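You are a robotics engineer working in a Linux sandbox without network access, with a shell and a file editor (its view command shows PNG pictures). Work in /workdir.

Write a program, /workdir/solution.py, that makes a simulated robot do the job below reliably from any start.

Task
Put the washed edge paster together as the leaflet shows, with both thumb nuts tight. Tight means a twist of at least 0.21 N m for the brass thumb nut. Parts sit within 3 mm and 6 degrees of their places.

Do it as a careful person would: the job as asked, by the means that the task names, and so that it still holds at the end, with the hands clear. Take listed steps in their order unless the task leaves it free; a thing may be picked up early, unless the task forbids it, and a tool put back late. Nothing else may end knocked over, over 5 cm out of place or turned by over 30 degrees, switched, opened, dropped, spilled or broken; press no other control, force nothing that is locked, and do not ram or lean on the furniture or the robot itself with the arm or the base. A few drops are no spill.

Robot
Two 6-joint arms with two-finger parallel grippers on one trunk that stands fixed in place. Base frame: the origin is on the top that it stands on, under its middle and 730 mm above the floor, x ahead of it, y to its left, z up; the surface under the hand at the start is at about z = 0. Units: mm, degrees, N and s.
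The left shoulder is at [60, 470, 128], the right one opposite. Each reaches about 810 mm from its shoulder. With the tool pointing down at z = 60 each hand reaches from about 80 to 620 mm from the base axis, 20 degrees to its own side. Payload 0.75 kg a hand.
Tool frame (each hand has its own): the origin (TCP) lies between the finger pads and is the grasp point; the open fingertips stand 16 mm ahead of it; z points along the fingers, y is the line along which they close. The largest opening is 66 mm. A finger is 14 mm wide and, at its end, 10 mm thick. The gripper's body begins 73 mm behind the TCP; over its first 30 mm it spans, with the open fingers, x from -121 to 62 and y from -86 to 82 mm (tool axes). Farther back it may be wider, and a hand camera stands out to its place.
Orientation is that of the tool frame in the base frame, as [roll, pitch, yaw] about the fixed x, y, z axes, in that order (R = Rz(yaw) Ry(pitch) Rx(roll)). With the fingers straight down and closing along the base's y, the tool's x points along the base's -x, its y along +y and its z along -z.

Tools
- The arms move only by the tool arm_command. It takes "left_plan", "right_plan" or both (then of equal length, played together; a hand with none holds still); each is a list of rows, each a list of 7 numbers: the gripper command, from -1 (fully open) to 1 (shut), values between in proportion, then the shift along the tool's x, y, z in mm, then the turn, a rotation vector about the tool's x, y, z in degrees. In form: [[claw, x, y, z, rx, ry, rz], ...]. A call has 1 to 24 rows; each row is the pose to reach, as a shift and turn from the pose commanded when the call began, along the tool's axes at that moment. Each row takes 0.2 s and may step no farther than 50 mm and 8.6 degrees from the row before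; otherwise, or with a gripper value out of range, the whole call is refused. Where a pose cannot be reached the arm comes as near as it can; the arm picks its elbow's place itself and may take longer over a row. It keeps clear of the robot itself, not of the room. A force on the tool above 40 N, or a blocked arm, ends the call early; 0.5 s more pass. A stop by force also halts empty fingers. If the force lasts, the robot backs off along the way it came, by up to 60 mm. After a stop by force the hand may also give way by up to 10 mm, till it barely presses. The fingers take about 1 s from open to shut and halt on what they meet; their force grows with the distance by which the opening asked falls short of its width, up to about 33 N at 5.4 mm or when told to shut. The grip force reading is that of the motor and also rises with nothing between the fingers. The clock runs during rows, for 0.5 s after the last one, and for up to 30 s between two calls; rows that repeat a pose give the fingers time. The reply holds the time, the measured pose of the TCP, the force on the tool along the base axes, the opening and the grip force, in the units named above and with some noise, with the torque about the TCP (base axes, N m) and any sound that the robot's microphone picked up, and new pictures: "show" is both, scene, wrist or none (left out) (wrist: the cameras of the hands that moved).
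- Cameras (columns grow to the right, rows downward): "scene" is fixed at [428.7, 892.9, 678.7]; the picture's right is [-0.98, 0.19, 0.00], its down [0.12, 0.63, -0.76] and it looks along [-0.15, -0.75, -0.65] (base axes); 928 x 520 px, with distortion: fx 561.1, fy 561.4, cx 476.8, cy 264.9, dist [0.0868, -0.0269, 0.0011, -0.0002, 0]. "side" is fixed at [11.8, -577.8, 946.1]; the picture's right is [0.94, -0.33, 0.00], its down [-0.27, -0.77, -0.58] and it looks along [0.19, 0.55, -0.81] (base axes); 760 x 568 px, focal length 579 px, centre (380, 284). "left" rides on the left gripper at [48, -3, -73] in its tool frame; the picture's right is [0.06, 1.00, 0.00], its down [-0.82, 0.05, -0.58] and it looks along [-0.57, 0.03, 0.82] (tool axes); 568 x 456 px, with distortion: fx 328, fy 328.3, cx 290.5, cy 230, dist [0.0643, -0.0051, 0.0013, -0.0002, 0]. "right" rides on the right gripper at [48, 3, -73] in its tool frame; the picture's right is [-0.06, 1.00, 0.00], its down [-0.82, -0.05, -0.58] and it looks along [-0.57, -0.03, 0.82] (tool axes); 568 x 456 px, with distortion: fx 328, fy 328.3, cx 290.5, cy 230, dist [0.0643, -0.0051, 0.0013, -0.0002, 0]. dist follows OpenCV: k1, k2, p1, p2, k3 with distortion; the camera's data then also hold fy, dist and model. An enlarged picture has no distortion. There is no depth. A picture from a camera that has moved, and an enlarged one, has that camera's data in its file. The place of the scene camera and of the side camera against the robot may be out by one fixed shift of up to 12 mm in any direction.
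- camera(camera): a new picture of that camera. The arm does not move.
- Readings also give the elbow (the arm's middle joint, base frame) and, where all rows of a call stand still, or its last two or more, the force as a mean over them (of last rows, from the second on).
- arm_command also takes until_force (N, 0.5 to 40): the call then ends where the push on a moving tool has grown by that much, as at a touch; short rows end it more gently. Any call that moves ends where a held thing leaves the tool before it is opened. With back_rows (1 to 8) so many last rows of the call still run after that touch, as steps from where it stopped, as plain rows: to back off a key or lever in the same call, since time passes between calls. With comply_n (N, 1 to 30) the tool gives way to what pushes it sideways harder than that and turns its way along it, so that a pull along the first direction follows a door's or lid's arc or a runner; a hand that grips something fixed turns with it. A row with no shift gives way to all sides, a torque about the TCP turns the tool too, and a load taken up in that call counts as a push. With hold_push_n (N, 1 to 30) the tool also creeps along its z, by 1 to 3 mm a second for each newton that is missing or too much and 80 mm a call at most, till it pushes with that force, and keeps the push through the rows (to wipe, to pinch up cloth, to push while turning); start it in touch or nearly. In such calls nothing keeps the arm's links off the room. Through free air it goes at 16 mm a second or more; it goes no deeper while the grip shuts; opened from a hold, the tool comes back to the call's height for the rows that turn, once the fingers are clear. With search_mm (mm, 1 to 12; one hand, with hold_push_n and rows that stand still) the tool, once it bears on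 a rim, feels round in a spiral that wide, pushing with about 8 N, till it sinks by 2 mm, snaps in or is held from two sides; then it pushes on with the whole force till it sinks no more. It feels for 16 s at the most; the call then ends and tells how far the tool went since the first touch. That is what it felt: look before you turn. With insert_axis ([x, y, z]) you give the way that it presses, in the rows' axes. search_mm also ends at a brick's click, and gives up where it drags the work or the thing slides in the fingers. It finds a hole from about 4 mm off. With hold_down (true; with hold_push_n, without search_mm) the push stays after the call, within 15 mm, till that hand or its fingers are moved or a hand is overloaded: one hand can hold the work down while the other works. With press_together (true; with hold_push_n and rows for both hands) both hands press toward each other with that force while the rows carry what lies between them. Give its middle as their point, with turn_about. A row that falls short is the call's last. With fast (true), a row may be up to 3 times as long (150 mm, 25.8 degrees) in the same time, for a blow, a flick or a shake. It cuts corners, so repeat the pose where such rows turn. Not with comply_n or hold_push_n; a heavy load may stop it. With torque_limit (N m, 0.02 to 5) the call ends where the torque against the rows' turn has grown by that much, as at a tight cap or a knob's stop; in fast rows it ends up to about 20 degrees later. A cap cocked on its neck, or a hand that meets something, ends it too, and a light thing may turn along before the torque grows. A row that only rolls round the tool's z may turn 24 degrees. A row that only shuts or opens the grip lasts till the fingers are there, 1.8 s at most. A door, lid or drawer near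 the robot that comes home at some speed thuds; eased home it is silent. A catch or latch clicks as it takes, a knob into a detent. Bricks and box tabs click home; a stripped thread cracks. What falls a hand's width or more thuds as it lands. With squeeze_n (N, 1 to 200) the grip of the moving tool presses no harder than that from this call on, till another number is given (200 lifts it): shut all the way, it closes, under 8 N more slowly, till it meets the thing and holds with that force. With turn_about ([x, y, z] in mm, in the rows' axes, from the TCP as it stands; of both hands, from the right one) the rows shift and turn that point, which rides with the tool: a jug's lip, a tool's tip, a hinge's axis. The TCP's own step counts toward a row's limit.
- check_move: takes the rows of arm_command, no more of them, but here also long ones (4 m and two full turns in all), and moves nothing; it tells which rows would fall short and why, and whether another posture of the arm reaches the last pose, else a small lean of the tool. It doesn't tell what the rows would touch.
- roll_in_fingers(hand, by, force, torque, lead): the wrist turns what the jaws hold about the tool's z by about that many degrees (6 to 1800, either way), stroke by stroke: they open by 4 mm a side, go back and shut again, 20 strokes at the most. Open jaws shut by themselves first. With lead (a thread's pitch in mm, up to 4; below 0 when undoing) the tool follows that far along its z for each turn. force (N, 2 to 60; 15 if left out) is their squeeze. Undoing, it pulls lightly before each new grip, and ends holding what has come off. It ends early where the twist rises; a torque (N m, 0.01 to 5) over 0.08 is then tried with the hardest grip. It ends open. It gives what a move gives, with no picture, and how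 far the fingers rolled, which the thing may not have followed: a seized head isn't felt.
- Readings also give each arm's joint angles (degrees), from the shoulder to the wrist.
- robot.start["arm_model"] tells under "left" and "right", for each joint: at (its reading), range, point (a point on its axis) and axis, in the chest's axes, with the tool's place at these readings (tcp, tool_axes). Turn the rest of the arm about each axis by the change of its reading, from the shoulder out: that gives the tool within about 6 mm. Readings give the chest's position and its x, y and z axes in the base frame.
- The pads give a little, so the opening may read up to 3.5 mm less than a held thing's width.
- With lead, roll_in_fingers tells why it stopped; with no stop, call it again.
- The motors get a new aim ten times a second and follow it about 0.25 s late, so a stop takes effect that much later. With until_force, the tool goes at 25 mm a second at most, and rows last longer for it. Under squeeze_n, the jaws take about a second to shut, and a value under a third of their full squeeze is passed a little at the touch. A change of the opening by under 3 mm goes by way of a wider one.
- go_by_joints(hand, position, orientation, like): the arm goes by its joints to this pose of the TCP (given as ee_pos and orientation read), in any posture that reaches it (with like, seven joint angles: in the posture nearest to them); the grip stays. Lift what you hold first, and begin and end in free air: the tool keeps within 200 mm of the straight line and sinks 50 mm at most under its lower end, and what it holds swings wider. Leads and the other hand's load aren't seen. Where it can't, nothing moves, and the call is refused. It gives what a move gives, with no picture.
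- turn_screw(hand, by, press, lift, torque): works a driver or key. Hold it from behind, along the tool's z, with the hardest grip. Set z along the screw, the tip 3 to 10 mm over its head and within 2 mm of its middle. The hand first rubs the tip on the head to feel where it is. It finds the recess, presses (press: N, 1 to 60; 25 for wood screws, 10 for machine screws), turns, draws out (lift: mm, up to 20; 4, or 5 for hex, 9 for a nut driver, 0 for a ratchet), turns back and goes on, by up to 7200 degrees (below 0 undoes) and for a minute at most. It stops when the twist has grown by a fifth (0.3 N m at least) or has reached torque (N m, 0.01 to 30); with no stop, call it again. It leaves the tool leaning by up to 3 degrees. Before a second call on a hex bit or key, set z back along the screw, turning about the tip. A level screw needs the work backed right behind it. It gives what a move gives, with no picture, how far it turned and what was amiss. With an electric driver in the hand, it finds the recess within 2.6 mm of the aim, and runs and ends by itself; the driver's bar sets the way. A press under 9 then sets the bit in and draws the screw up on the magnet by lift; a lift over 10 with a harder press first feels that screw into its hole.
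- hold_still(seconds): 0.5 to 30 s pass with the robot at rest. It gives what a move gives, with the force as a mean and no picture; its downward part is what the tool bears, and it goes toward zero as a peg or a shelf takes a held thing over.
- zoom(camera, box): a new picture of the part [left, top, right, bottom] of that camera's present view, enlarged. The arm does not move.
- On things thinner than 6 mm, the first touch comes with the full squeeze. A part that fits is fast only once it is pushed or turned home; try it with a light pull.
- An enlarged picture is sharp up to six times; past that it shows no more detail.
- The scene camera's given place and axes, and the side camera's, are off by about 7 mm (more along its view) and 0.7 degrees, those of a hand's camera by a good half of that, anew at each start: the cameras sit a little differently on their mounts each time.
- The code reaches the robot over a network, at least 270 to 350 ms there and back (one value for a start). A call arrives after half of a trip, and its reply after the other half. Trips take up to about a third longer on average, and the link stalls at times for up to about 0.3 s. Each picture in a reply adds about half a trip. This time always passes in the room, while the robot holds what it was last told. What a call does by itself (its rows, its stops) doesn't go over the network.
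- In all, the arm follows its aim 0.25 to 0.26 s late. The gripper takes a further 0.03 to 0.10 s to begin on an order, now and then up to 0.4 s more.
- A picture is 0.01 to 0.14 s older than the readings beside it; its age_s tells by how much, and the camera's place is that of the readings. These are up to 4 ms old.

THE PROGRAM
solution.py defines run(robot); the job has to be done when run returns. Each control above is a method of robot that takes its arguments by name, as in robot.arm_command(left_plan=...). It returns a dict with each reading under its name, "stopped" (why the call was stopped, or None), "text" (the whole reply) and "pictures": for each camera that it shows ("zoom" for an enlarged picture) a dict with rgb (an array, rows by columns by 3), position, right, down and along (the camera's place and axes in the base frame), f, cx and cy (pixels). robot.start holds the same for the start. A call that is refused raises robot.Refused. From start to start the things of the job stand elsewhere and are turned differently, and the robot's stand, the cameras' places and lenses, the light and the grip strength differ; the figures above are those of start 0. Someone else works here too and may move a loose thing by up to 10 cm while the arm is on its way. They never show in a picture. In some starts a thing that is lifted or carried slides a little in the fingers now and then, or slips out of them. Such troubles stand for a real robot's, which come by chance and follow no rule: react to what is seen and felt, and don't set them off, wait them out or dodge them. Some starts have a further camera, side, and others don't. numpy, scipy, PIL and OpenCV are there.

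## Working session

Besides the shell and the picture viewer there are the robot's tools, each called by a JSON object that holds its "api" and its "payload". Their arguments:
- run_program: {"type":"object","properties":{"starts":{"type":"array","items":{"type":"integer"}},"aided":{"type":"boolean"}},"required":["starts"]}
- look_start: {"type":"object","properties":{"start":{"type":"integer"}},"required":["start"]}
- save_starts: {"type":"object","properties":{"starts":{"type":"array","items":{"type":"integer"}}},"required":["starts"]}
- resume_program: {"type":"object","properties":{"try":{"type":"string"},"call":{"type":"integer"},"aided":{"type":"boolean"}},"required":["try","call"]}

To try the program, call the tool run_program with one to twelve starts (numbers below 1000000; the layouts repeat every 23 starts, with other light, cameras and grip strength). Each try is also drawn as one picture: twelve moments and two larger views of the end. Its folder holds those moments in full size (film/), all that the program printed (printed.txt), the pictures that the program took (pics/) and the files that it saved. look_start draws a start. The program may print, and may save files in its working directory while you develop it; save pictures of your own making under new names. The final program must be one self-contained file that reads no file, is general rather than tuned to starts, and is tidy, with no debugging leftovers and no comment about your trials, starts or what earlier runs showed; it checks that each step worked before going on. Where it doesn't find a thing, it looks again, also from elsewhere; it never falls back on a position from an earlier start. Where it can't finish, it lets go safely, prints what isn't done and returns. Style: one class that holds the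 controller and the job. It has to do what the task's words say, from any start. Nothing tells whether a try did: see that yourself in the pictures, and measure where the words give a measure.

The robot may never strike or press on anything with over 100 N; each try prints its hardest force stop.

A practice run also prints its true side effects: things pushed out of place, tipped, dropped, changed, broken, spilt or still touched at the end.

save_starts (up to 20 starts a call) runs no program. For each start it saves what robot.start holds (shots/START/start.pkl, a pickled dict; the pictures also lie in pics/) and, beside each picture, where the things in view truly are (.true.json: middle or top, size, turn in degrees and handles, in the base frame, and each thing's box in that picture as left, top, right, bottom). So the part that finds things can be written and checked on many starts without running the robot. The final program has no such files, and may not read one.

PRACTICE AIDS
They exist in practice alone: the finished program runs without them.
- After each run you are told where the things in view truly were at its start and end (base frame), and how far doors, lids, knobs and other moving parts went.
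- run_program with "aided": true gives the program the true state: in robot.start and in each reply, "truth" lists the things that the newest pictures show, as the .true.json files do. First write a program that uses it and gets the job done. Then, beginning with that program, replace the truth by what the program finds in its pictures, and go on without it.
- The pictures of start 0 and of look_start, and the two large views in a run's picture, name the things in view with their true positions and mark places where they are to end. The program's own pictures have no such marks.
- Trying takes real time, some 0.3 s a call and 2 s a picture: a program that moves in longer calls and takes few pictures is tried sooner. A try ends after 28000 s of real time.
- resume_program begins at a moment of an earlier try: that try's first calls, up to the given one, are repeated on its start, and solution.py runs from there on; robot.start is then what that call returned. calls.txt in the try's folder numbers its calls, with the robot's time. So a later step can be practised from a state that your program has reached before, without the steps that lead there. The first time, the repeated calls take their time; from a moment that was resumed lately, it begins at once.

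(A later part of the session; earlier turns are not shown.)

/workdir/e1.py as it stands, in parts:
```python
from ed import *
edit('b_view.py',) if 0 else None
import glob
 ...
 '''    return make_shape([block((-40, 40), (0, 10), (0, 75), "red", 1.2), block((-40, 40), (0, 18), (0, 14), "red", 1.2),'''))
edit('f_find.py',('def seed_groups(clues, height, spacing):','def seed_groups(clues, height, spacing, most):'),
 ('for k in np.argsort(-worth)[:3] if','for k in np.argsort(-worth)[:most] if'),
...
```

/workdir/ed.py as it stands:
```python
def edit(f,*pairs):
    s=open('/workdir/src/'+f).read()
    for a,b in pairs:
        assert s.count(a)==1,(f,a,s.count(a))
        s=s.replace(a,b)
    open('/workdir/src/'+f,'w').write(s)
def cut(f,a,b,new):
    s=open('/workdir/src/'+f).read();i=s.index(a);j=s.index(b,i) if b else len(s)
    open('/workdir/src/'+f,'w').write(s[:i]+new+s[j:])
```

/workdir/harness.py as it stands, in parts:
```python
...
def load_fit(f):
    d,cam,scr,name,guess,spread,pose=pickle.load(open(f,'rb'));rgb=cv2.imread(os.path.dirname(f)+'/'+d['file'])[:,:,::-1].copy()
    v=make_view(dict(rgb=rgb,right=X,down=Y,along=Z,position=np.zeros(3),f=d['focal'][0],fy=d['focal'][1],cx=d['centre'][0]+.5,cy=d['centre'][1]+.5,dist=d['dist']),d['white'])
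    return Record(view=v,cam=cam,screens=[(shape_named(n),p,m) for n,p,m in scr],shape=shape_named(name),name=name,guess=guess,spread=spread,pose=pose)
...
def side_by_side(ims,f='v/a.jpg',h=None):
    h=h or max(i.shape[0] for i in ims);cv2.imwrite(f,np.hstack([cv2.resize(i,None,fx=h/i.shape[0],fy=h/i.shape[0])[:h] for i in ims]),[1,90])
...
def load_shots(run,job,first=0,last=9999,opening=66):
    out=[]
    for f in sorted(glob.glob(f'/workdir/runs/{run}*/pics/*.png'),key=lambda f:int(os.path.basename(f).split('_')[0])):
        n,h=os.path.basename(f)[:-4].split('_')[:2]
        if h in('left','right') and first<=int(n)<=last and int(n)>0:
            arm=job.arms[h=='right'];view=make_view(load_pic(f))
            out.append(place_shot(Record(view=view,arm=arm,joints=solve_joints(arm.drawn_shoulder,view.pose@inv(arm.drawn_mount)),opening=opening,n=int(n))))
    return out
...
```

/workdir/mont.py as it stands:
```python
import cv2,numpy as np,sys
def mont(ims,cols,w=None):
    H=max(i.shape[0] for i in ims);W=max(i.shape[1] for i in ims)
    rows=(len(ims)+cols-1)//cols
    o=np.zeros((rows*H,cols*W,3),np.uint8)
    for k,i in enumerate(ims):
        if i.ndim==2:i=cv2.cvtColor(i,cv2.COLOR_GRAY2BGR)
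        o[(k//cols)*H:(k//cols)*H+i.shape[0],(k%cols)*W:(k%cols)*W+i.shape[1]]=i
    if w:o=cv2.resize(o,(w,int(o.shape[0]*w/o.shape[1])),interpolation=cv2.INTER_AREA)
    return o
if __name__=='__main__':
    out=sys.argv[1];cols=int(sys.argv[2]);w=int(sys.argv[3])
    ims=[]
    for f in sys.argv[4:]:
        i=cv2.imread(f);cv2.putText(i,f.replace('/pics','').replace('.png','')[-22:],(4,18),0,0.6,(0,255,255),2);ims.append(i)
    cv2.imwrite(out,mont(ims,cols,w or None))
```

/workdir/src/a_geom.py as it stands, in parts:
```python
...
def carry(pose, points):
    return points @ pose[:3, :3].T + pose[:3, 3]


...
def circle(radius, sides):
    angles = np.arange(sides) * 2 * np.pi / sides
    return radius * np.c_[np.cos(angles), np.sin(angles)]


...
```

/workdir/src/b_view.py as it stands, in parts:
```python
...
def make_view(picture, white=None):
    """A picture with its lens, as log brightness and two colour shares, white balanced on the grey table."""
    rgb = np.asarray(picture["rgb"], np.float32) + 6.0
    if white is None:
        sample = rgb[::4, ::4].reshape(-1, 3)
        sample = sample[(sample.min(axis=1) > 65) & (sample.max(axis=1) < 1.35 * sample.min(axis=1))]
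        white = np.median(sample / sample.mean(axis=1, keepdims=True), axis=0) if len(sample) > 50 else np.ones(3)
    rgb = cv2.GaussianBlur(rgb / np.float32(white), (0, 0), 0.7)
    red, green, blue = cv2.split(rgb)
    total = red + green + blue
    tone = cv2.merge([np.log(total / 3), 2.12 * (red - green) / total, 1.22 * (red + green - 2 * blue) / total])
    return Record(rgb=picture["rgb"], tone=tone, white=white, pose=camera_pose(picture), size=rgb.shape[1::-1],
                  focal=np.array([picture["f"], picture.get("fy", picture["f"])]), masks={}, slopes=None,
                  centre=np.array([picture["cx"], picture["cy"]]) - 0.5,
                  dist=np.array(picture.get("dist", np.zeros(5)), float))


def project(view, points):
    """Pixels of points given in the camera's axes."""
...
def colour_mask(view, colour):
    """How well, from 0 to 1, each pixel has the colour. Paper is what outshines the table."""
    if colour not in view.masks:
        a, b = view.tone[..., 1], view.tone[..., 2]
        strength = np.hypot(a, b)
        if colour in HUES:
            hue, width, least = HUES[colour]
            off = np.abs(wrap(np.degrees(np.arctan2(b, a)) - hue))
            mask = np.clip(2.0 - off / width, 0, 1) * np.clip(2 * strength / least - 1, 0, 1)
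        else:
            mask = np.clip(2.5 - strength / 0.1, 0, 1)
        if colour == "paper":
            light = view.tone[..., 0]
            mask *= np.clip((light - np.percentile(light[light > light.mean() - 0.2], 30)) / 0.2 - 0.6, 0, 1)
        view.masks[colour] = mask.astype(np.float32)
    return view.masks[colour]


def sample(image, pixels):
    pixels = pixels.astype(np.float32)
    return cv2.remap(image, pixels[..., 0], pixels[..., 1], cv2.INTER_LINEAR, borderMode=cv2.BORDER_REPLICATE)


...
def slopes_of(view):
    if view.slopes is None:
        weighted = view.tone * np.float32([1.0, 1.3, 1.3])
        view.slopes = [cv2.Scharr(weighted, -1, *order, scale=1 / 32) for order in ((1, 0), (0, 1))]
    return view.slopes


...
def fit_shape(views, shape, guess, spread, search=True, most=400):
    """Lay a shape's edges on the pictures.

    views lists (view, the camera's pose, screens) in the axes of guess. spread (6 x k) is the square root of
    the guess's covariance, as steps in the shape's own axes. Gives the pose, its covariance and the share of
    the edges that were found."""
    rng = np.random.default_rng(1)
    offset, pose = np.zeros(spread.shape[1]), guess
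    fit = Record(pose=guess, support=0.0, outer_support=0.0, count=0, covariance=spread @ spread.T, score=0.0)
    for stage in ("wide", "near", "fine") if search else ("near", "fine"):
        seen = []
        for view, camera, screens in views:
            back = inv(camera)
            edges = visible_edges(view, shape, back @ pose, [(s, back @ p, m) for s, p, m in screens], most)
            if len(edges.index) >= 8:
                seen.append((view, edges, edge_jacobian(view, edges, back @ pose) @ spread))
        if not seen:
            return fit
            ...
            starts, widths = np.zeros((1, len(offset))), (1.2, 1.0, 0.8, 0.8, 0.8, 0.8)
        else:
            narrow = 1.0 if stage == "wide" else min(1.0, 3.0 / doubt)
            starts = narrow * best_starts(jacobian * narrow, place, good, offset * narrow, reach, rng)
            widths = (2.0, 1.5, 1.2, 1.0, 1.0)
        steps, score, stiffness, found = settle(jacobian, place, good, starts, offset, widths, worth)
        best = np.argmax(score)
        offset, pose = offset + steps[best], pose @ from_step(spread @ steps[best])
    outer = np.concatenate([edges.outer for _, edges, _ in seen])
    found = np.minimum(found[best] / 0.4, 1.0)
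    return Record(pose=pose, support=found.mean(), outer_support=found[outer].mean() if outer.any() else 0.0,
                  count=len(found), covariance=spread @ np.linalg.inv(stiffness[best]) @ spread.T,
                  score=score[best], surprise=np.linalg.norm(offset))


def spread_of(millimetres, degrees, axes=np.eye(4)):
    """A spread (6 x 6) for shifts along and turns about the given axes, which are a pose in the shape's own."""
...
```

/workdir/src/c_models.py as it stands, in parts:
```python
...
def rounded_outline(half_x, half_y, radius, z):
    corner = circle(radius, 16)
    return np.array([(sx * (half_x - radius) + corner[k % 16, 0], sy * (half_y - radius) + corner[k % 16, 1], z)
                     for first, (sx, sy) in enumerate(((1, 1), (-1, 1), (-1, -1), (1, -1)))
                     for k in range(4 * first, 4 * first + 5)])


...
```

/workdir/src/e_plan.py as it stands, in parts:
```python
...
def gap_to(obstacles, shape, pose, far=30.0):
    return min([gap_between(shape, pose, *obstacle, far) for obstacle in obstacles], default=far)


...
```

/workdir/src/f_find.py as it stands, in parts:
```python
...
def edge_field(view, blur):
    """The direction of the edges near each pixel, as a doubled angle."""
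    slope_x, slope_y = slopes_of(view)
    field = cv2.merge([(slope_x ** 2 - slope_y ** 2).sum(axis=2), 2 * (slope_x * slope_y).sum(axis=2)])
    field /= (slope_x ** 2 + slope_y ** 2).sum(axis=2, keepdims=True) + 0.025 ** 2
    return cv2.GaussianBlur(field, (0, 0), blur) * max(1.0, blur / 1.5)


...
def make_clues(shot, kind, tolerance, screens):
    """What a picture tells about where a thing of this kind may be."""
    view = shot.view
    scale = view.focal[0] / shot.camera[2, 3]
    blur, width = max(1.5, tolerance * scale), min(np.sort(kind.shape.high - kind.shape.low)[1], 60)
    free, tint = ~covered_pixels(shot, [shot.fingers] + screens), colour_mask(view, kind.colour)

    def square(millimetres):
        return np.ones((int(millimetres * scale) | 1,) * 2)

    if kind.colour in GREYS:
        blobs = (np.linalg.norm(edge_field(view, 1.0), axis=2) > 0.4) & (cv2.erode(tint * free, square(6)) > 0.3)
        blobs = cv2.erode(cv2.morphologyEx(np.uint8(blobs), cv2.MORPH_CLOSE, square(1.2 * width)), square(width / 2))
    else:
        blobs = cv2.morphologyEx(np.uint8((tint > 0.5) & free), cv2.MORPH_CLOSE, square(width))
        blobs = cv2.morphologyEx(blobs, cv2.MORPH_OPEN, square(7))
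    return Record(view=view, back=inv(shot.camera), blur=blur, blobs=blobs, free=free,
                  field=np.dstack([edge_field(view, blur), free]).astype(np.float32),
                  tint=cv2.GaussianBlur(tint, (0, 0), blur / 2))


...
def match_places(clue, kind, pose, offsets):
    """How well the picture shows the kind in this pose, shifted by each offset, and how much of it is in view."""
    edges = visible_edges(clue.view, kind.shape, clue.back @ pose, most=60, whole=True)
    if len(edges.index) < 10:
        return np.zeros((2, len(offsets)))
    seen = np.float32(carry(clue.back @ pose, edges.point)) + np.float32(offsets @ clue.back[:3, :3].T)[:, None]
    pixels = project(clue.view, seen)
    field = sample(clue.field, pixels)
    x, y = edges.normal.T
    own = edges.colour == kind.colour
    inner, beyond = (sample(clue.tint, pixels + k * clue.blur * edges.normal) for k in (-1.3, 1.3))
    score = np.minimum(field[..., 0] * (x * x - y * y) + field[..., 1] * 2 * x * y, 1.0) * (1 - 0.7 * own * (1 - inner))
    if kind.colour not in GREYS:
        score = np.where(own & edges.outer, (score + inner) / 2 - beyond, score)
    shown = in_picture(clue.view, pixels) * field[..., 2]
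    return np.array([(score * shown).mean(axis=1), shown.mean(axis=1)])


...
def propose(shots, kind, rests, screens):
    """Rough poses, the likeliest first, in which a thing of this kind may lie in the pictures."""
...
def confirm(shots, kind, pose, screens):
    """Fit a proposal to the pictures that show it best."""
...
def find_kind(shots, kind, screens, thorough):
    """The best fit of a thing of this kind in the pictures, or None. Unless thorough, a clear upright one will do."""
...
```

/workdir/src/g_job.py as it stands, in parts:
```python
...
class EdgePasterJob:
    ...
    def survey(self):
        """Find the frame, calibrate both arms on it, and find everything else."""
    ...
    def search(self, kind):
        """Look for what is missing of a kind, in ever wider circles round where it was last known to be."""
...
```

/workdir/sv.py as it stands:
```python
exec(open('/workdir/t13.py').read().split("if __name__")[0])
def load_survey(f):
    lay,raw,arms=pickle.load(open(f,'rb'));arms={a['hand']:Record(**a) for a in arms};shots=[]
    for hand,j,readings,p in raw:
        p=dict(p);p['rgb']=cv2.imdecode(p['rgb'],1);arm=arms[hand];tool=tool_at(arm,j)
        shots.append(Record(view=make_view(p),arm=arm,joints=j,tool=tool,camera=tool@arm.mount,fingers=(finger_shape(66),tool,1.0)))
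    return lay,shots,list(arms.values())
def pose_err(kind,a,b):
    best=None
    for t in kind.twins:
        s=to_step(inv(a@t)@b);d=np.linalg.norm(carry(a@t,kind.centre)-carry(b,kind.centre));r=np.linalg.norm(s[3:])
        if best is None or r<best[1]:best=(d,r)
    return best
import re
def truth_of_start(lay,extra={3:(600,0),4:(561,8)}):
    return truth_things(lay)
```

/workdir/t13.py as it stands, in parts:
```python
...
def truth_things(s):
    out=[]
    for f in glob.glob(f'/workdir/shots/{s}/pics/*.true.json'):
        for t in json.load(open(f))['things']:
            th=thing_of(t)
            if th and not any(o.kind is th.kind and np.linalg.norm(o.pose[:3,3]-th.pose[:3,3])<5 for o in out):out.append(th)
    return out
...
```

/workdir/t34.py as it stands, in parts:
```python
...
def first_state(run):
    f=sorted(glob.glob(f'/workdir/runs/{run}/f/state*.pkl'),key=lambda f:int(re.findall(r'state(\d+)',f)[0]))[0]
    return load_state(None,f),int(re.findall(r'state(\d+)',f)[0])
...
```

```bash
cd /workdir; grep -hE "(keeper plate|trough|rubber roller): [0-9.]+@" runs/03[12]*/log.txt runs/025*/log.txt | sed 's/\[[0-9]*\]//g' | cut -c1-150 | head -90; ls t*.py; grep -l load_survey t*.py
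```

```text
  trough: 0.91@[243. 436.  -0.] 0.35@[437. -41.   0.] 0.25@[195. -69.   0.]
  rubber roller: 0.80@[ 427. -124.   14.] 0.48@[ 679. -188.   11.] 0.38@[202. -50.  16.]
  keeper plate: 0.84@[198. -53.   0.] 0.77@[ 456. -300.   -1.] 0.19@[ 518. -149.    0.]
  keeper plate: 0.77@[ 456. -300.   -1.] 0.37@[420. -61.  -0.] 0.19@[ 518. -149.    0.]
  trough: 0.89@[384. 228.   1.] 0.31@[ 260. -137.   -1.] 0.30@[ 498. -354.   -0.]
  rubber roller: 0.72@[ 493. -341.   16.] 0.28@[ 275. -132.    5.] 0.25@[  23. -602.    0.]
  keeper plate: 0.84@[  92. -244.    0.] 0.75@[ 276. -131.   -0.] 0.33@[ 301. -336.   -0.]
  keeper plate: 0.75@[ 276. -131.   -0.] 0.46@[ 563. -216.   -0.] 0.33@[ 301. -336.   -0.]
  trough: 0.85@[153. 170.   1.] 0.37@[552. 626.   0.] 0.35@[ 201. -282.   -1.]
  rubber roller: 0.65@[ 526. -500.   15.] 0.50@[600. 563.   9.] 0.42@[637. 566.  10.]
  keeper plate: 0.87@[ 217. -280.   -1.] 0.78@[ 493. -416.    1.] 0.53@[520. 584.  -0.]
  keeper plate: 0.78@[ 493. -416.    1.] 0.53@[520. 584.  -0.] 0.42@[660. 560.  -0.]
  trough: 0.81@[221. 166.   1.] 0.34@[ 124. -248.   -0.] 0.23@[ 365. -183.    0.]
  rubber roller: 0.64@[ 127. -236.   15.] 0.41@[ 264. -175.    9.] 0.27@[123.  60.  11.]
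  keeper plate: 0.80@[ 262. -176.    1.] 0.77@[122.  62.  -1.] 0.57@[ -36. -555.    0.]
  keeper plate: 0.77@[122.  62.  -1.] 0.57@[ -36. -555.    0.] 0.47@[  24. -377.    0.]
  trough: 0.86@[ 156. -108.    0.] 0.56@[538. 605.  -0.] 0.40@[ 307. -412.    0.]
  rubber roller: 0.65@[ 485. -437.   16.] 0.40@[632. 559.   7.] 0.19@[ 325. -395.    6.]
  keeper plate: 0.69@[ 163. -261.    0.] 0.58@[ 195. -437.   -0.] 0.57@[522. 585.   0.]
  keeper plate: 0.70@[579. 557.  12.] 0.58@[ 195. -437.   -0.] 0.57@[522. 585.   0.]
  keeper plate: 0.73@[516. 188.   0.] 0.67@[619. 205.  11.] 0.64@[570. 591.   0.]
  keeper plate: 0.72@[575. 191.   0.] 0.67@[619. 205.  11.] 0.64@[570. 591.   0.]
  keeper plate: 0.35@[490. 198.  36.] 0.27@[496. 202.  11.] 0.16@[493. 198.  -0.]
  keeper plate: 0.61@[440. -57.  11.] 0.35@[490. 198.  36.] 0.30@[500. 205.  11.]
  keeper plate: 0.35@[490. 198.  36.] 0.33@[645. 206.  11.] 0.30@[500. 205.  11.]
  keeper plate: 0.71@[ 195. -436.    0.] 0.62@[ 238. -307.    0.] 0.48@[584. 582.  11.]
  keeper plate: 0.84@[ 196. -436.   -0.] 0.64@[ 240. -306.    0.] 0.58@[ 196. -415.   36.]
  keeper plate: 0.64@[ 240. -306.    0.] 0.46@[ 239. -308.   11.] 0.41@[66. 27. 11.]
  keeper plate: 0.62@[ 195. -460.   36.] 0.34@[ 177. -425.   11.] 0.29@[ 176. -438.    0.]
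  keeper plate: 0.42@[ 174. -414.   -0.]
  keeper plate: 0.76@[ 239. -306.    0.] 0.67@[501. 182.  -0.] 0.66@[673. 567.  11.]
  trough: 0.85@[161. 122.   0.] 0.44@[641. 621.  -1.] 0.26@[ 472. -231.   -0.]
  rubber roller: 0.77@[ 453. -107.   15.] 0.40@[525. 635.  16.] 0.34@[ 410. -379.    8.]
  keeper plate: 0.72@[ 158. -269.    0.] 0.69@[ 191. -425.    1.] 0.66@[527. 640.   1.]
  keeper plate: 0.69@[ 191. -425.    1.] 0.66@[527. 640.   1.] 0.57@[ 407. -367.    0.]
  trough: 0.92@[300. 122.  -0.] 0.58@[554. 568.   0.] 0.33@[ 194. -160.    0.]
  rubber roller: 0.72@[ 406. -248.   15.] 0.49@[601. 558.  11.] 0.36@[446. -48.   4.]
  keeper plate: 0.75@[448. -49.  -0.] 0.69@[ 462. -190.   -0.] 0.58@[520. 582.  -1.]
  keeper plate: 0.69@[ 462. -190.   -0.] 0.58@[520. 582.  -1.] 0.43@[566.  94.   1.]
  trough: 0.44@[519. 621.  28.] 0.42@[565. 615.  48.] 0.41@[593. 621.   0.]
  rubber roller: 0.47@[ 440. -192.   22.] 0.34@[ 72. 364.   5.] 0.25@[ 331. -414.    9.]
  keeper plate: 0.78@[ 174. -288.   -1.] 0.62@[85. -6. -1.] 0.54@[272. 326.   2.]
  keeper plate: 0.62@[85. -6. -1.] 0.54@[272. 326.   2.] 0.51@[471. 631.  -1.]
  trough: 0.72@[274. 285.  -1.] 0.67@[272. 289.  25.] 0.52@[464. 643.  27.]
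  rubber roller: 0.47@[ 440. -192.   23.] 0.46@[677. 145.  10.] 0.31@[673. 609.  10.]
  rubber roller: 0.47@[ 440. -192.   23.] 0.46@[677. 145.  10.] 0.41@[671. 610.   8.]
  rubber roller: 0.39@[ 446. -143.   11.]
  rubber roller: 0.63@[ 432. -195.   34.] 0.43@[466. -59.  10.] 0.25@[ 294. -250.   26.]
  keeper plate: 0.53@[74. 23. 36.] 0.17@[380. 113.  -0.] 0.11@[371. 123.  11.]
  keeper plate: 0.73@[ 482. -116.    0.] 0.67@[ 668. -314.   11.] 0.50@[75. 24. 36.]
  keeper plate: 0.29@[ 458. -259.    0.] 0.22@[ 441. -256.   36.] 0.21@[ 444. -257.   11.]
  keeper plate: 0.59@[ 678. -245.   -0.] 0.57@[687. 139.  11.] 0.50@[686. 146.   1.]
  keeper plate: 0.45@[354. -62.  11.] 0.41@[342. -55.   0.]
  keeper plate: 0.64@[338. -51.   0.] 0.44@[ 687. -284.   11.] 0.40@[ 429. -354.   11.]
  keeper plate: 0.59@[84. 15. 36.] 0.51@[69. 47. 11.] 0.43@[61. 39.  0.]
  keeper plate: 0.57@[78. 21. 36.] 0.28@[69.  9.  0.] 0.27@[60. 33. 11.]
  keeper plate: 0.78@[75. 13. 37.] 0.52@[61. 38. 10.] 0.22@[69.  9. -0.]
  trough: 0.75@[ 46. 142.  -0.] 0.31@[ 247. -375.   -0.] 0.27@[315. 622.   0.]
  rubber roller: 0.65@[ 254. -420.   17.] 0.35@[ 179. -197.    7.] 0.27@[151. -64.   7.]
  keeper plate: 0.84@[ 558. -134.    0.] 0.80@[151. -64.   0.] 0.71@[ 179. -197.   -0.]
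  keeper plate: 0.80@[151. -64.   0.] 0.71@[ 179. -197.   -0.] 0.30@[543. 280.   0.]
  trough: 0.78@[238. 171.   1.] 0.49@[534. 647.   0.] 0.26@[573. 151.  -0.]
  rubber roller: 0.76@[ 251. -291.   15.] 0.49@[611. 612.  30.] 0.41@[648. 641.   4.]
  keeper plate: 0.77@[ 281. -315.    1.] 0.70@[244. -91.   1.] 0.56@[513. 641.  -1.]
  keeper plate: 0.70@[244. -91.   1.] 0.56@[513. 641.  -1.] 0.42@[654. 612.   0.]
  trough: 0.90@[299. 237.  -0.] 0.47@[671. 692.   0.] 0.40@[ 183. -189.    1.]
  rubber roller: 0.78@[ 192. -176.   15.] 0.25@[429.  -5.  14.] 0.24@[  30. -589.    5.]
  keeper plate: 0.84@[429.  -8.   0.] 0.75@[ 204. -280.    1.] 0.64@[519. 694.   0.]
  keeper plate: 0.75@[ 204. -280.    1.] 0.64@[519. 694.   0.] 0.32@[536.  23.   0.]
  trough: 0.87@[384. 228.   1.] 0.50@[ 295. -303.   -0.] 0.46@[ 544. -132.   -0.]
  rubber roller: 0.78@[ 492. -341.   17.] 0.33@[  14. -596.   -7.] 0.29@[ 276. -130.    3.]
  keeper plate: 0.74@[  92. -245.    1.] 0.74@[ 276. -132.    0.] 0.54@[513. 690.  -1.]
  keeper plate: 0.74@[ 276. -132.    0.] 0.54@[513. 690.  -1.] 0.40@[ 528. -130.    0.]
t1.py
t10.py
t11.py
t12.py
t13.py
t14.py
t15.py
t16.py
t17.py
t18.py
t19.py
t2.py
t20.py
t21.py
t22.py
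t23.py
t24.py
t25.py
t3.py
t30.py
t31.py
t32.py
t33.py
t34.py
t35.py
t36.py
t37.py
t38.py
t39.py
t4.py
t40.py
t41.py
t5.py
t6.py
t7.py
t8.py
t9.py
t19.py
t20.py
t23.py
t35.py
```

```bash
cd /workdir; cat t34.py t35.py; ls runs/032_start49/f | head -3; ls runs/032_start49/pics | head; df -h . | tail -1
```

```text
exec(open('/workdir/harness.py').read())
import re
QUIET[0]=True
def first_state(run):
    f=sorted(glob.glob(f'/workdir/runs/{run}/f/state*.pkl'),key=lambda f:int(re.findall(r'state(\d+)',f)[0]))[0]
    return load_state(None,f),int(re.findall(r'state(\d+)',f)[0])
if __name__=='__main__':
  for run in sys.argv[1:]:
    job,n=first_state(run);shots=load_shots(run,job,0,n);lay=int(run.split('start')[1])%23
    t=[t for t in truth_things(lay) if t.kind is LEAFLET]
    old=job.known(LEAFLET);job.things=[job.frame]
    print(run,len(shots),'true',t[0].pose[:2,3] if t else None,'old',old[0].pose[:2,3] if old else None)
    f=find_kind(shots,LEAFLET,job.screens(),True)
    p,s=PROFILE;print(''.join(' ' if b==0 else str(min(9,int(10*a/b))) for a,b in zip(p[::2],s[::2])))
exec(open('/workdir/sv.py').read())
for run in sys.argv[1:]:
    lay,shots,arms=load_survey(f'runs/{run}/survey.pkl');lay=int(run.split('start')[1])%23
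    T=truth_things(lay);t=[t for t in T if t.kind is LEAFLET];fr=[t for t in T if t.kind is FRAME][0]
    print(run,len(shots),'true',t[0].pose[:2,3] if t else None)
    f=find_kind(shots,LEAFLET,[(FRAME.shape,fr.pose,.7)],True)
    p,s=PROFILE;print(''.join(' ' if b==0 else str(min(9,int(10*a/b))) for a,b in zip(p[::2],s[::2])))
fit001.pkl
fit002.pkl
fit003.pkl
000_left.json
000_left.png
000_right.json
000_right.png
000_scene.json
000_scene.png
000_side.json
000_side.png
007_left.json
007_left.png
/dev/vda        252G  2.7G   79G   4% /
```

```bash
cd /workdir; export OMP_NUM_THREADS=1 OPENBLAS_NUM_THREADS=1; mkdir -p old/c5; cp src/* old/c5/; python3 - <<'E'
from ed import *
edit('b_view.py',
("masks={}, slopes=None,","masks={},"),
("""    if colour not in view.masks:
        a, b =""","""    if colour not in view.masks:
        view.masks = dict(list(view.masks.items())[-1:])
        a, b ="""),
("""    if view.slopes is None:
        weighted = view.tone * np.float32([1.0, 1.3, 1.3])
        view.slopes = [cv2.Scharr(weighted, -1, *order, scale=1 / 32) for order in ((1, 0), (0, 1))]
    return view.slopes
""","""    weighted = cv2.multiply(view.tone, (1.0, 1.3, 1.3, 0.0))
    return [cv2.Scharr(weighted, -1, *order, scale=1 / 32) for order in ((1, 0), (0, 1))]
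"""),
("""    fit = Record(pose=guess, support=0.0, outer_support=0.0, count=0, covariance=spread @ spread.T, score=0.0)
""","""    fit = Record(pose=guess, support=0.0, outer_support=0.0, least_support=0.0, count=0, covariance=spread @ spread.T)
"""),
("""    outer = np.concatenate([edges.outer for _, edges, _ in seen])
    found = np.minimum(found[best] / 0.4, 1.0)
    return Record(pose=pose, support=found.mean(), outer_support=found[outer].mean() if outer.any() else 0.0,
                  count=len(found), covariance=spread @ np.linalg.inv(stiffness[best]) @ spread.T,
                  score=score[best], surprise=np.linalg.norm(offset))
""","""    outer = np.concatenate([edges.outer for _, edges, _ in seen])
    found = np.minimum(found[best] / 0.4, 1.0)
    outward = (np.vstack([edges.point for _, edges, _ in seen]) - shape.middle) / (shape.high - shape.middle)
    sides = np.c_[outward, -outward] > 0.93
    return Record(pose=pose, support=found.mean(), outer_support=found[outer].mean() if outer.any() else 0.0,
                  least_support=((found @ sides + 1.5) / (sides.sum(axis=0) + 3)).min(), count=len(found),
                  covariance=spread @ np.linalg.inv(stiffness[best]) @ spread.T)
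"""),
("""Gives the pose, its covariance and the share of
    the edges that were found.\"\"\"""","""Gives the pose, its covariance and the share of
    the edges that were found: of all, of the outline, and of those on the side where the share is least.\"\"\""""))
edit('f_find.py',
("""    return Record(view=view, back=inv(shot.camera), blur=blur, blobs=blobs, free=free,
                  field=np.dstack([edge_field(view, blur), free]).astype(np.float32),
                  tint=cv2.GaussianBlur(tint, (0, 0), blur / 2))
""","""    return Record(view=view, back=inv(shot.camera), blur=blur, blobs=blobs, free=free,
                  field=np.dstack([edge_field(view, blur), free]).astype(np.float16),
                  tint=cv2.GaussianBlur(tint, (0, 0), blur / 2).astype(np.float16))
"""))
E
grep -n "surprise\|\.score" src/*.py | grep -v "best.score\|proposal.score"
```

```text
(no output)
```

```bash
cd /workdir; export OMP_NUM_THREADS=1 OPENBLAS_NUM_THREADS=1; python3 - <<'E'
from ed import *
edit('f_find.py',
("""                  field=np.dstack([edge_field(view, blur), free]).astype(np.float16),
                  tint=cv2.GaussianBlur(tint, (0, 0), blur / 2).astype(np.float16))
""","""                  field=np.int16(100 * np.dstack([edge_field(view, blur), free])),
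                  tint=np.uint8(100 * cv2.GaussianBlur(tint, (0, 0), blur / 2)))
"""),
("field = sample(clue.field, pixels)\n","field = sample(clue.field, pixels) / np.float32(100)\n"),
("(sample(clue.tint, pixels + k * clue.blur * edges.normal) for k in (-1.3, 1.3))","(sample(clue.tint, pixels + k * clue.blur * edges.normal) / np.float32(100) for k in (-1.3, 1.3))"))
E
cat > t42.py <<'E'
# features of true and false grey candidates
exec(open('/workdir/t34.py').read().split("if __name__")[0])
exec(open('/workdir/sv.py').read().split('\n',1)[1])
import resource
for run in sys.argv[1:]:
    lay=int(run.split('start')[1])%23;T=truth_things(lay)
    if run.startswith('024'):
        _,shots,arms=load_survey(f'runs/{run}/survey.pkl');fr=[t for t in T if t.kind is FRAME][0]
        job=Record(things=[t for t in T if t.kind not in(KEEPER,TROUGH,RUBBER_ROLLER,LEAFLET)]);base=[(MAST,np.eye(4),.7)]+[(PEDESTAL,a.shoulder,.7) for a in arms]
    else:
        job,n=first_state(run);shots=load_shots(run,job,0,n);base=[(MAST,np.eye(4),.7)]+[(PEDESTAL,a.shoulder,.7) for a in job.arms]
    scr=base+[(t.kind.shape,t.pose,.7) for t in job.things if t.kind not in(KEEPER,TROUGH,RUBBER_ROLLER,LEAFLET)]
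    with contextlib.redirect_stdout(io.StringIO()): L=find_kind(shots,LEAFLET,scr,True)
    if L: scr.append((LEAFLET.shape,L.pose,.7))
    out=[]
    for kind in(TROUGH,RUBBER_ROLLER,KEEPER):
        behind=[s for s in scr if s[0] is not CRADLE.shape];add=[]
        for rests in (kind.rests[:1],kind.rests[1:]):
            for p in propose(shots,kind,rests,behind)[:5] if rests else []:
                f=confirm(shots,kind,p.pose,scr);c=carry(f.pose,kind.centre)
                d=min([pose_err(kind,t.pose,f.pose) for t in T if t.kind is kind],default=(99,99))
                true=d[0]<9 and d[1]<12
                if true:add.append((kind.shape,f.pose,.7))
                if true or f.quality>.45:
                    g=gap_to([s[:2] for s in scr],kind.shape,f.pose)
                    print(run[4:],kind.name[:6],'TRUE ' if true else 'false',f'q{f.quality:.2f} s{f.support:.2f} o{f.outer_support:.2f} l{f.least_support:.2f} n{f.count} gap{g:.0f} d{d[0]:.0f}',c.round(),flush=True)
        scr+=add
    print('#',len(shots),resource.getrusage(0).ru_maxrss//1000,'MB')
E
(timeout 570 python3 t42.py 024_start23 024_start25 024_start26 024_start27 024_start31 024_start33 024_start36 024_start37 > o1.txt 2>&1 &) ; timeout 570 python3 t42.py 032_start49 032_start52 032_start54 032_start56 032_start59 032_start60 > o2.txt 2>&1; cat o1.txt o2.txt | grep -v false | cut -c1-100; cat o1.txt o2.txt | grep false | sort -k4 -r | cut -c1-100 | head -60
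```

```text
start23 trough TRUE  q0.91 s0.91 o0.92 l0.79 n750 gap30 d3 [242. 435.  10.]
start23 rubber TRUE  q0.71 s0.70 o0.72 l0.37 n750 gap4 d1 [ 423. -123.   16.]
start23 keeper TRUE  q0.91 s0.93 o0.90 l0.66 n750 gap30 d2 [ 453. -298.    6.]
start23 keeper TRUE  q0.70 s0.78 o0.63 l0.33 n750 gap30 d1 [196. -52.   6.]
# 26 381 MB
start25 trough TRUE  q0.96 s0.96 o0.97 l0.89 n750 gap30 d2 [390. 228.  11.]
start25 rubber TRUE  q0.65 s0.63 o0.68 l0.32 n750 gap24 d4 [ 498. -341.   16.]
start25 keeper TRUE  q0.62 s0.75 o0.50 l0.07 n750 gap29 d3 [ 282. -132.    6.]
start25 keeper TRUE  q0.76 s0.81 o0.70 l0.49 n750 gap30 d2 [  98. -245.    6.]
# 26 398 MB
start26 trough TRUE  q0.73 s0.76 o0.69 l0.34 n750 gap30 d2 [ 152. -109.   10.]
start26 rubber TRUE  q0.66 s0.65 o0.68 l0.31 n750 gap30 d1 [ 484. -434.   15.]
start26 keeper TRUE  q0.73 s0.80 o0.67 l0.53 n750 gap12 d1 [ 194. -436.    7.]
start26 keeper TRUE  q0.63 s0.72 o0.54 l0.43 n750 gap30 d1 [ 160. -261.    7.]
# 26 398 MB
start27 trough TRUE  q0.86 s0.84 o0.89 l0.70 n750 gap14 d1 [235. 164.  10.]
start27 rubber TRUE  q0.69 s0.68 o0.70 l0.27 n750 gap30 d1 [ 391. -137.   15.]
start27 keeper TRUE  q0.68 s0.75 o0.61 l0.38 n750 gap28 d2 [ 181. -369.    7.]
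start27 keeper TRUE  q0.62 s0.72 o0.52 l0.33 n750 gap25 d1 [  77. -293.    7.]
# 26 402 MB
start31 trough TRUE  q0.86 s0.78 o0.94 l0.61 n729 gap30 d1 [303. 123.  11.]
start49 trough TRUE  q0.86 s0.86 o0.86 l0.76 n723 gap30 d3 [ 156. -108.   10.]
start49 rubber TRUE  q0.64 s0.66 o0.62 l0.25 n750 gap10 d4 [ 485. -437.   15.]
start49 keeper TRUE  q0.81 s0.86 o0.76 l0.63 n716 gap30 d3 [ 163. -261.    5.]
start49 keeper TRUE  q0.70 s0.76 o0.64 l0.29 n750 gap11 d2 [ 195. -437.    6.]
# 16 290 MB
start52 trough TRUE  q0.85 s0.86 o0.84 l0.68 n750 gap30 d2 [161. 122.  10.]
start52 rubber TRUE  q0.77 s0.75 o0.79 l0.57 n750 gap22 d4 [ 453. -107.   15.]
start52 keeper TRUE  q0.69 s0.78 o0.61 l0.49 n750 gap-2 d3 [ 191. -425.    7.]
start52 keeper TRUE  q0.72 s0.78 o0.65 l0.48 n750 gap30 d2 [ 158. -269.    6.]
# 24 346 MB
start54 trough TRUE  q0.92 s0.84 o1.00 l0.71 n703 gap30 d2 [300. 122.  10.]
start54 rubber TRUE  q0.72 s0.70 o0.74 l0.49 n750 gap22 d7 [ 406. -248.   15.]
start54 keeper TRUE  q0.68 s0.67 o0.68 l0.43 n750 gap19 d5 [ 462. -189.    6.]
start54 keeper TRUE  q0.75 s0.81 o0.69 l0.51 n750 gap18 d5 [448. -49.   6.]
# 18 346 MB
start56 trough TRUE  q0.72 s0.68 o0.76 l0.55 n750 gap30 d5 [274. 285.   9.]
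start56 rubber TRUE  q0.47 s0.47 o0.48 l0.15 n750 gap0 d9 [ 440. -192.   23.]
start56 keeper TRUE  q0.78 s0.84 o0.73 l0.51 n750 gap30 d6 [ 174. -288.    5.]
start56 keeper TRUE  q0.62 s0.69 o0.54 l0.29 n750 gap25 d2 [85. -6.  5.]
# 37 461 MB
start59 trough TRUE  q0.75 s0.76 o0.74 l0.55 n750 gap30 d2 [ 46. 142.  10.]
start59 rubber TRUE  q0.69 s0.67 o0.70 l0.42 n750 gap30 d5 [ 254. -420.   17.]
start59 keeper TRUE  q0.80 s0.84 o0.77 l0.62 n750 gap30 d5 [151. -64.   6.]
start59 keeper TRUE  q0.71 s0.80 o0.63 l0.38 n750 gap30 d5 [ 179. -197.    6.]
# 15 461 MB
start60 trough TRUE  q0.78 s0.76 o0.81 l0.66 n750 gap30 d6 [238. 171.  11.]
start60 rubber TRUE  q0.79 s0.78 o0.80 l0.17 n750 gap30 d4 [ 251. -291.   15.]
start60 keeper TRUE  q0.70 s0.79 o0.61 l0.32 n750 gap30 d3 [244. -91.   7.]
start60 keeper TRUE  q0.64 s0.73 o0.54 l0.24 n750 gap5 d5 [ 281. -315.    7.]
# 15 461 MB
start25 trough false q0.93 s0.93 o0.93 l0.84 n750 gap30 d7 [390. 228.  17.]
start54 trough false q0.91 s0.83 o1.00 l0.70 n703 gap30 d6 [300. 122.  16.]
start23 trough false q0.89 s0.89 o0.89 l0.75 n750 gap30 d7 [242. 435.  16.]
start49 trough false q0.87 s0.87 o0.87 l0.76 n723 gap30 d7 [ 156. -108.   16.]
start52 trough false q0.87 s0.87 o0.87 l0.72 n750 gap30 d7 [161. 122.  16.]
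start27 trough false q0.86 s0.83 o0.89 l0.71 n750 gap14 d7 [235. 164.  16.]
start60 trough false q0.79 s0.76 o0.82 l0.68 n750 gap30 d9 [238. 171.  17.]
start59 trough false q0.77 s0.78 o0.75 l0.55 n750 gap30 d6 [ 46. 143.  16.]
start26 trough false q0.73 s0.77 o0.70 l0.34 n750 gap30 d7 [ 152. -109.   16.]
start56 keeper false q0.72 s0.66 o0.77 l0.25 n750 gap30 d755 [465. 649.  10.]
start52 keeper false q0.69 s0.63 o0.76 l0.22 n750 gap30 d984 [515. 650.  11.]
start56 trough false q0.67 s0.66 o0.68 l0.48 n750 gap30 d5 [272. 289.  15.]
start52 keeper false q0.67 s0.61 o0.73 l0.39 n440 gap30 d1009 [677. 599.  36.]
start26 keeper false q0.63 s0.57 o0.69 l0.20 n750 gap30 d934 [506. 607.  11.]
start52 keeper false q0.61 s0.50 o0.71 l0.25 n726 gap30 d1009 [677. 599.  10.]
start52 keeper false q0.60 s0.56 o0.63 l0.40 n750 gap30 d971 [521. 633.   6.]
start26 trough false q0.59 s0.57 o0.61 l0.05 n697 gap1 d276 [ 382. -262.   10.]
start26 trough false q0.58 s0.57 o0.60 l0.05 n708 gap1 d279 [ 386. -262.   16.]
start26 keeper false q0.58 s0.56 o0.61 l0.41 n750 gap30 d918 [510. 588.   6.]
start52 trough false q0.58 s0.56 o0.59 l0.11 n740 gap30 d635 [524. 642.  28.]
start25 trough false q0.56 s0.48 o0.64 l0.06 n219 gap-9 d902 [   3. -587.   16.]
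start27 trough false q0.55 s0.54 o0.56 l0.35 n750 gap30 d535 [467. 645.  29.]
start54 trough false q0.55 s0.53 o0.58 l0.07 n663 gap30 d26 [291. 108.  28.]
start26 keeper false q0.55 s0.51 o0.59 l0.28 n750 gap6 d140 [ 326. -482.   10.]
start25 trough false q0.55 s0.46 o0.63 l0.06 n219 gap-9 d903 [  -0. -587.   10.]
start23 keeper false q0.54 s0.58 o0.49 l0.09 n175 gap-1 d271 [ 674. -138.    6.]
start52 trough false q0.54 s0.55 o0.53 l0.03 n750 gap30 d642 [537. 643.  16.]
start27 keeper false q0.54 s0.51 o0.57 l0.25 n750 gap30 d1014 [458. 646.  12.]
start60 trough false q0.54 s0.48 o0.60 l0.24 n714 gap30 d21 [243. 169.  27.]
start52 keeper false q0.54 s0.42 o0.65 l0.16 n277 gap-2 d409 [ 569. -255.    6.]
start56 trough false q0.52 s0.52 o0.53 l0.28 n625 gap30 d409 [474. 643.  27.]
start49 keeper false q0.52 s0.51 o0.54 l0.15 n750 gap6 d141 [ 328. -480.   11.]
start56 keeper false q0.52 s0.47 o0.57 l0.30 n750 gap30 d742 [469. 631.   5.]
start49 trough false q0.51 s0.50 o0.51 l0.29 n658 gap30 d22 [ 166. -105.   27.]
start26 keeper false q0.51 s0.46 o0.57 l0.26 n750 gap7 d171 [190. -92.  12.]
start56 trough false q0.50 s0.52 o0.47 l0.06 n750 gap30 d416 [491. 641.  17.]
start23 trough false q0.50 s0.48 o0.51 l0.04 n612 gap-6 d637 [ 520. -140.   10.]
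start23 keeper false q0.48 s0.54 o0.43 l0.14 n174 gap4 d278 [ 682. -138.   12.]
start52 keeper false q0.48 s0.48 o0.49 l0.09 n623 gap-3 d580 [563. 149.   6.]
start27 keeper false q0.48 s0.41 o0.56 l0.15 n542 gap-2 d659 [485. 223.   6.]
start60 trough false q0.47 s0.46 o0.48 l0.23 n750 gap30 d475 [ 264. -303.   10.]
start27 keeper false q0.47 s0.46 o0.48 l0.08 n750 gap4 d520 [262. 193.  11.]
start49 keeper false q0.47 s0.45 o0.48 l0.14 n750 gap9 d149 [ 330. -494.   11.]
start25 keeper false q0.46 s0.50 o0.42 l0.20 n750 gap-5 d174 [ 283. -305.   11.]
start52 keeper false q0.46 s0.45 o0.48 l0.14 n750 gap2 d10 [ 189. -416.   10.]
start56 trough false q0.46 s0.45 o0.47 l0.29 n750 gap15 d498 [ 434. -183.   28.]
start60 trough false q0.46 s0.45 o0.47 l0.27 n750 gap30 d455 [ 256. -283.   28.]
start27 keeper false q0.46 s0.45 o0.47 l0.20 n750 gap30 d1010 [466. 639.   5.]
start52 keeper false q0.46 s0.43 o0.50 l0.23 n750 gap30 d946 [526. 604.  36.]
start56 keeper false q0.46 s0.42 o0.50 l0.22 n750 gap30 d9 [ 174. -280.   11.]
start31 trough false q0.46 s0.41 o0.52 l0.12 n750 gap30 d557 [623. 578.  11.]
start56 rubber false q0.46 s0.41 o0.50 l0.11 n250 gap-1 d401 [681. 137.  12.]
start56 trough false q0.46 s0.40 o0.52 l0.13 n750 gap30 d460 [593. 617.  10.]
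start23 keeper false q0.45 s0.41 o0.50 l0.18 n740 gap30 d8 [ 451. -303.   11.]
```

```bash
cd /workdir; export OMP_NUM_THREADS=1 OPENBLAS_NUM_THREADS=1; for r in 032_start49 032_start52 032_start54 032_start60; do grep -m1 -E "\]  trough: [0-9.]+ of" runs/$r/log.txt; done; cat > t43.py <<'E'
exec(open('/workdir/harness.py').read())
import re
ims=[]
for run in ['032_start49','032_start52','032_start54','032_start60']:
    n=int(re.search(r'\[(\d+)\]  trough: [0-9.]+ of',open(f'runs/{run}/log.txt').read()).group(1))
    d=load_fit(f'runs/{run}/f/fit{n:03d}.pkl');b=inv(d.cam)@d.pose
    im=cv2.resize(np.ascontiguousarray(d.view.rgb[:,:,::-1]),None,fx=2,fy=2,interpolation=cv2.INTER_CUBIC)
    for p in project(d.view,carry(b,rounded_outline(43,24.5,2,26))):cv2.circle(im,tuple(((p+.5)*2).astype(int).tolist()),2,(0,0,255),-1)
    p=project(d.view,carry(b,TROUGH.shape.corners))*2;lo=np.maximum(p.min(0)-20,0).astype(int);hi=(p.max(0)+20).astype(int)
    ims.append(im[lo[1]:hi[1],lo[0]:hi[0]])
side_by_side(ims,h=420)
E
python3 t43.py
```

```text
[15]  trough: 1.00 of 227 [ 0.3  0.8  0.2  0.1 -0.2 -0.2]
[15]  trough: 1.00 of 216 [-0.  -0.1  0.2 -0.2  0.1  0.2]
[15]  trough: 0.98 of 290 [ 0.2 -0.7  1.2  0.1 -0.2 -0.1]
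[15]  trough: 1.00 of 223 [-1.   4.1  0.1  0.2 -0.   0.2]
```

View /workdir/v/a.jpg

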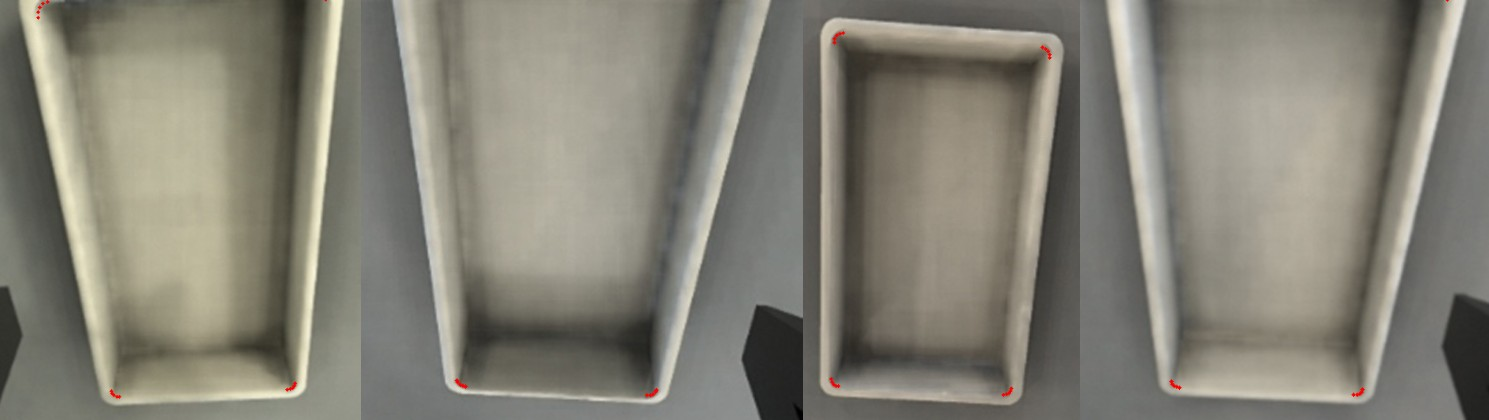

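```bash
cd /workdir; export OMP_NUM_THREADS=1 OPENBLAS_NUM_THREADS=1; python3 - <<'E'
from ed import *
edit('b_view.py',
("least_support=0.0,","rim_support=0.0,"),
("""    outward = (np.vstack([edges.point for _, edges, _ in seen]) - shape.middle) / (shape.high - shape.middle)
    sides = np.c_[outward, -outward] > 0.93
""","""    rim = np.concatenate([shape.edge.rim[edges.index] for _, edges, _ in seen])
"""),
("least_support=((found @ sides + 1.5) / (sides.sum(axis=0) + 3)).min(), count","rim_support=found[rim].mean() if rim.any() else found.mean(), count"),
("of all, of the outline, and of those on the side where the share is least.","of all, of the outline, and of the rims of holes."))
E
sed -i 's/l{f.least_support/r{f.rim_support/; s/for kind in(TROUGH,RUBBER_ROLLER,KEEPER)/for kind in(KEEPER,)/; s/not in(KEEPER,TROUGH,RUBBER_ROLLER,LEAFLET)/not in(KEEPER,LEAFLET)/' t42.py
(timeout 570 python3 t42.py 024_start23 024_start25 024_start26 024_start27 024_start31 024_start33 024_start36 024_start37 > o1.txt 2>&1 &) ; timeout 570 python3 t42.py 032_start49 032_start52 032_start54 032_start56 032_start59 032_start60 > o2.txt 2>&1; sleep 100; cat o1.txt o2.txt | grep TRUE | cut -c1-100; cat o1.txt o2.txt | grep false | sort -k7 -r | cut -c1-100 | head -20
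```

```text
grep: (standard input): binary file matches
grep: (standard input): binary file matches
```

```bash
cd /workdir; cat o1.txt o2.txt | tr -d '\000' | grep TRUE | cut -c1-100; cat o1.txt o2.txt | tr -d '\000'| grep false | sort -k7 -r | cut -c1-100 | head -16; pgrep -fa t42
```

```text
start23 keeper TRUE  q0.91 s0.93 o0.90 r1.00 n750 gap30 d2 [ 453. -298.    6.]
start23 keeper TRUE  q0.70 s0.78 o0.63 r1.00 n750 gap30 d1 [196. -52.   6.]
start25 keeper TRUE  q0.62 s0.75 o0.50 r1.00 n750 gap29 d3 [ 282. -132.    6.]
start25 keeper TRUE  q0.76 s0.81 o0.70 r0.99 n750 gap30 d2 [  98. -245.    6.]
start26 keeper TRUE  q0.73 s0.80 o0.67 r1.00 n750 gap12 d1 [ 194. -436.    7.]
start26 keeper TRUE  q0.63 s0.72 o0.54 r1.00 n750 gap30 d1 [ 160. -261.    7.]
start27 keeper TRUE  q0.68 s0.75 o0.61 r1.00 n750 gap28 d2 [ 181. -369.    7.]
start27 keeper TRUE  q0.62 s0.72 o0.52 r1.00 n750 gap25 d1 [  77. -293.    7.]
start31 keeper TRUE  q0.88 s0.91 o0.84 r1.00 n750 gap18 d0 [452. -45.   6.]
start31 keeper TRUE  q0.77 s0.82 o0.73 r1.00 n750 gap20 d1 [ 466. -185.    6.]
start33 keeper TRUE  q0.69 s0.78 o0.59 r1.00 n750 gap30 d2 [ 179. -287.    5.]
start33 keeper TRUE  q0.65 s0.72 o0.57 r1.00 n750 gap27 d1 [86. -6.  5.]
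start36 keeper TRUE  q0.69 s0.77 o0.62 r1.00 n750 gap30 d1 [ 183. -198.    6.]
start36 keeper TRUE  q0.85 s0.88 o0.83 r1.00 n733 gap30 d1 [155. -65.   6.]
start37 keeper TRUE  q0.77 s0.83 o0.72 r1.00 n750 gap4 d1 [ 275. -316.    7.]
start37 keeper TRUE  q0.75 s0.81 o0.69 r1.00 n750 gap30 d1 [240. -92.   6.]
start33 rubber TRUE  q0.76 s0.74 o0.78 l0.29 n750 gap-2 d2 [ 447. -190.   21.]
start33 keeper TRUE  q0.69 s0.78 o0.59 l0.46 n750 gap30 d2 [ 179. -287.    5.]
start33 keeper TRUE  q0.65 s0.72 o0.57 l0.09 n750 gap27 d1 [86. -6.  5.]
start36 trough TRUE  q0.69 s0.70 o0.69 l0.52 n750 gap30 d2 [ 48. 143.   9.]
start36 rubber TRUE  q0.60 s0.60 o0.60 l0.15 n750 gap30 d3 [ 256. -422.   17.]
start36 keeper TRUE  q0.69 s0.77 o0.62 l0.43 n750 gap30 d1 [ 183. -198.    6.]
start36 keeper TRUE  q0.85 s0.88 o0.83 l0.59 n733 gap30 d1 [155. -65.   6.]
start37 trough TRUE  q0.88 s0.86 o0.91 l0.76 n750 gap30 d1 [232. 171.  11.]
start37 rubber TRUE  q0.77 s0.76 o0.77 l0.17 n750 gap30 d1 [ 246. -292.   15.]
start37 keeper TRUE  q0.77 s0.82 o0.72 l0.51 n750 gap5 d1 [ 275. -316.    7.]
start37 keeper TRUE  q0.75 s0.81 o0.69 l0.45 n750 gap30 d1 [240. -92.   6.]
start49 keeper TRUE  q0.81 s0.86 o0.76 r1.00 n716 gap30 d3 [ 163. -261.    5.]
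start49 keeper TRUE  q0.70 s0.76 o0.64 r1.00 n750 gap11 d2 [ 195. -437.    6.]
start52 keeper TRUE  q0.69 s0.78 o0.61 r1.00 n750 gap-2 d3 [ 191. -425.    7.]
start52 keeper TRUE  q0.72 s0.78 o0.65 r1.00 n750 gap30 d2 [ 158. -269.    6.]
start54 keeper TRUE  q0.68 s0.67 o0.68 r0.67 n750 gap19 d5 [ 462. -189.    6.]
start54 keeper TRUE  q0.75 s0.81 o0.69 r1.00 n750 gap18 d5 [448. -49.   6.]
start56 keeper TRUE  q0.78 s0.84 o0.73 r1.00 n750 gap30 d6 [ 174. -288.    5.]
start56 keeper TRUE  q0.62 s0.69 o0.54 r1.00 n750 gap25 d2 [85. -6.  5.]
start59 keeper TRUE  q0.80 s0.84 o0.77 r1.00 n750 gap30 d5 [151. -64.   6.]
start59 keeper TRUE  q0.71 s0.80 o0.63 r1.00 n750 gap30 d5 [ 179. -197.    6.]
start60 keeper TRUE  q0.70 s0.79 o0.61 r1.00 n750 gap30 d3 [244. -91.   7.]
start60 keeper TRUE  q0.64 s0.73 o0.54 r1.00 n750 gap5 d5 [ 281. -315.    7.]
start33 keeper false q0.91 s0.94 o0.87 r0.94 n491 gap-3 d392 [493. -50.   8.]
start37 keeper false q0.58 s0.59 o0.57 r0.71 n655 gap-6 d77 [ 278. -239.   11.]
start52 keeper false q0.67 s0.61 o0.73 r0.48 n440 gap30 d1009 [677. 599.  36.]
start27 keeper false q0.54 s0.51 o0.57 r0.41 n750 gap30 d1014 [458. 646.  12.]
start25 keeper false q0.46 s0.50 o0.42 r0.41 n750 gap-5 d174 [ 283. -305.   11.]
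start23 keeper false q0.45 s0.41 o0.50 r0.41 n740 gap30 d8 [ 451. -303.   11.]
start26 keeper false q0.55 s0.51 o0.59 r0.40 n750 gap6 d140 [ 326. -482.   10.]
start52 keeper false q0.46 s0.45 o0.48 r0.40 n750 gap2 d10 [ 189. -416.   10.]
start31 keeper false q0.72 s0.66 o0.79 r0.39 n750 gap30 d698 [515. 650.  11.]
start52 keeper false q0.46 s0.43 o0.50 r0.38 n750 gap30 d946 [526. 604.  36.]
start56 keeper false q0.58 s0.49 o0.66 r0.37 n750 gap4 d299 [ 464. -195.   11.]
start27 keeper false q0.46 s0.46 o0.46 r0.37 n750 gap3 d518 [264. 190.  11.]
start52 keeper false q0.69 s0.63 o0.76 r0.36 n750 gap30 d984 [515. 650.  11.]
start37 keeper false q0.64 s0.61 o0.67 r0.34 n569 gap30 d786 [511. 646.  11.]
start49 keeper false q0.52 s0.51 o0.54 r0.33 n750 gap6 d141 [ 328. -480.   11.]
start56 keeper false q0.72 s0.66 o0.77 r0.30 n750 gap30 d755 [465. 649.  10.]
```

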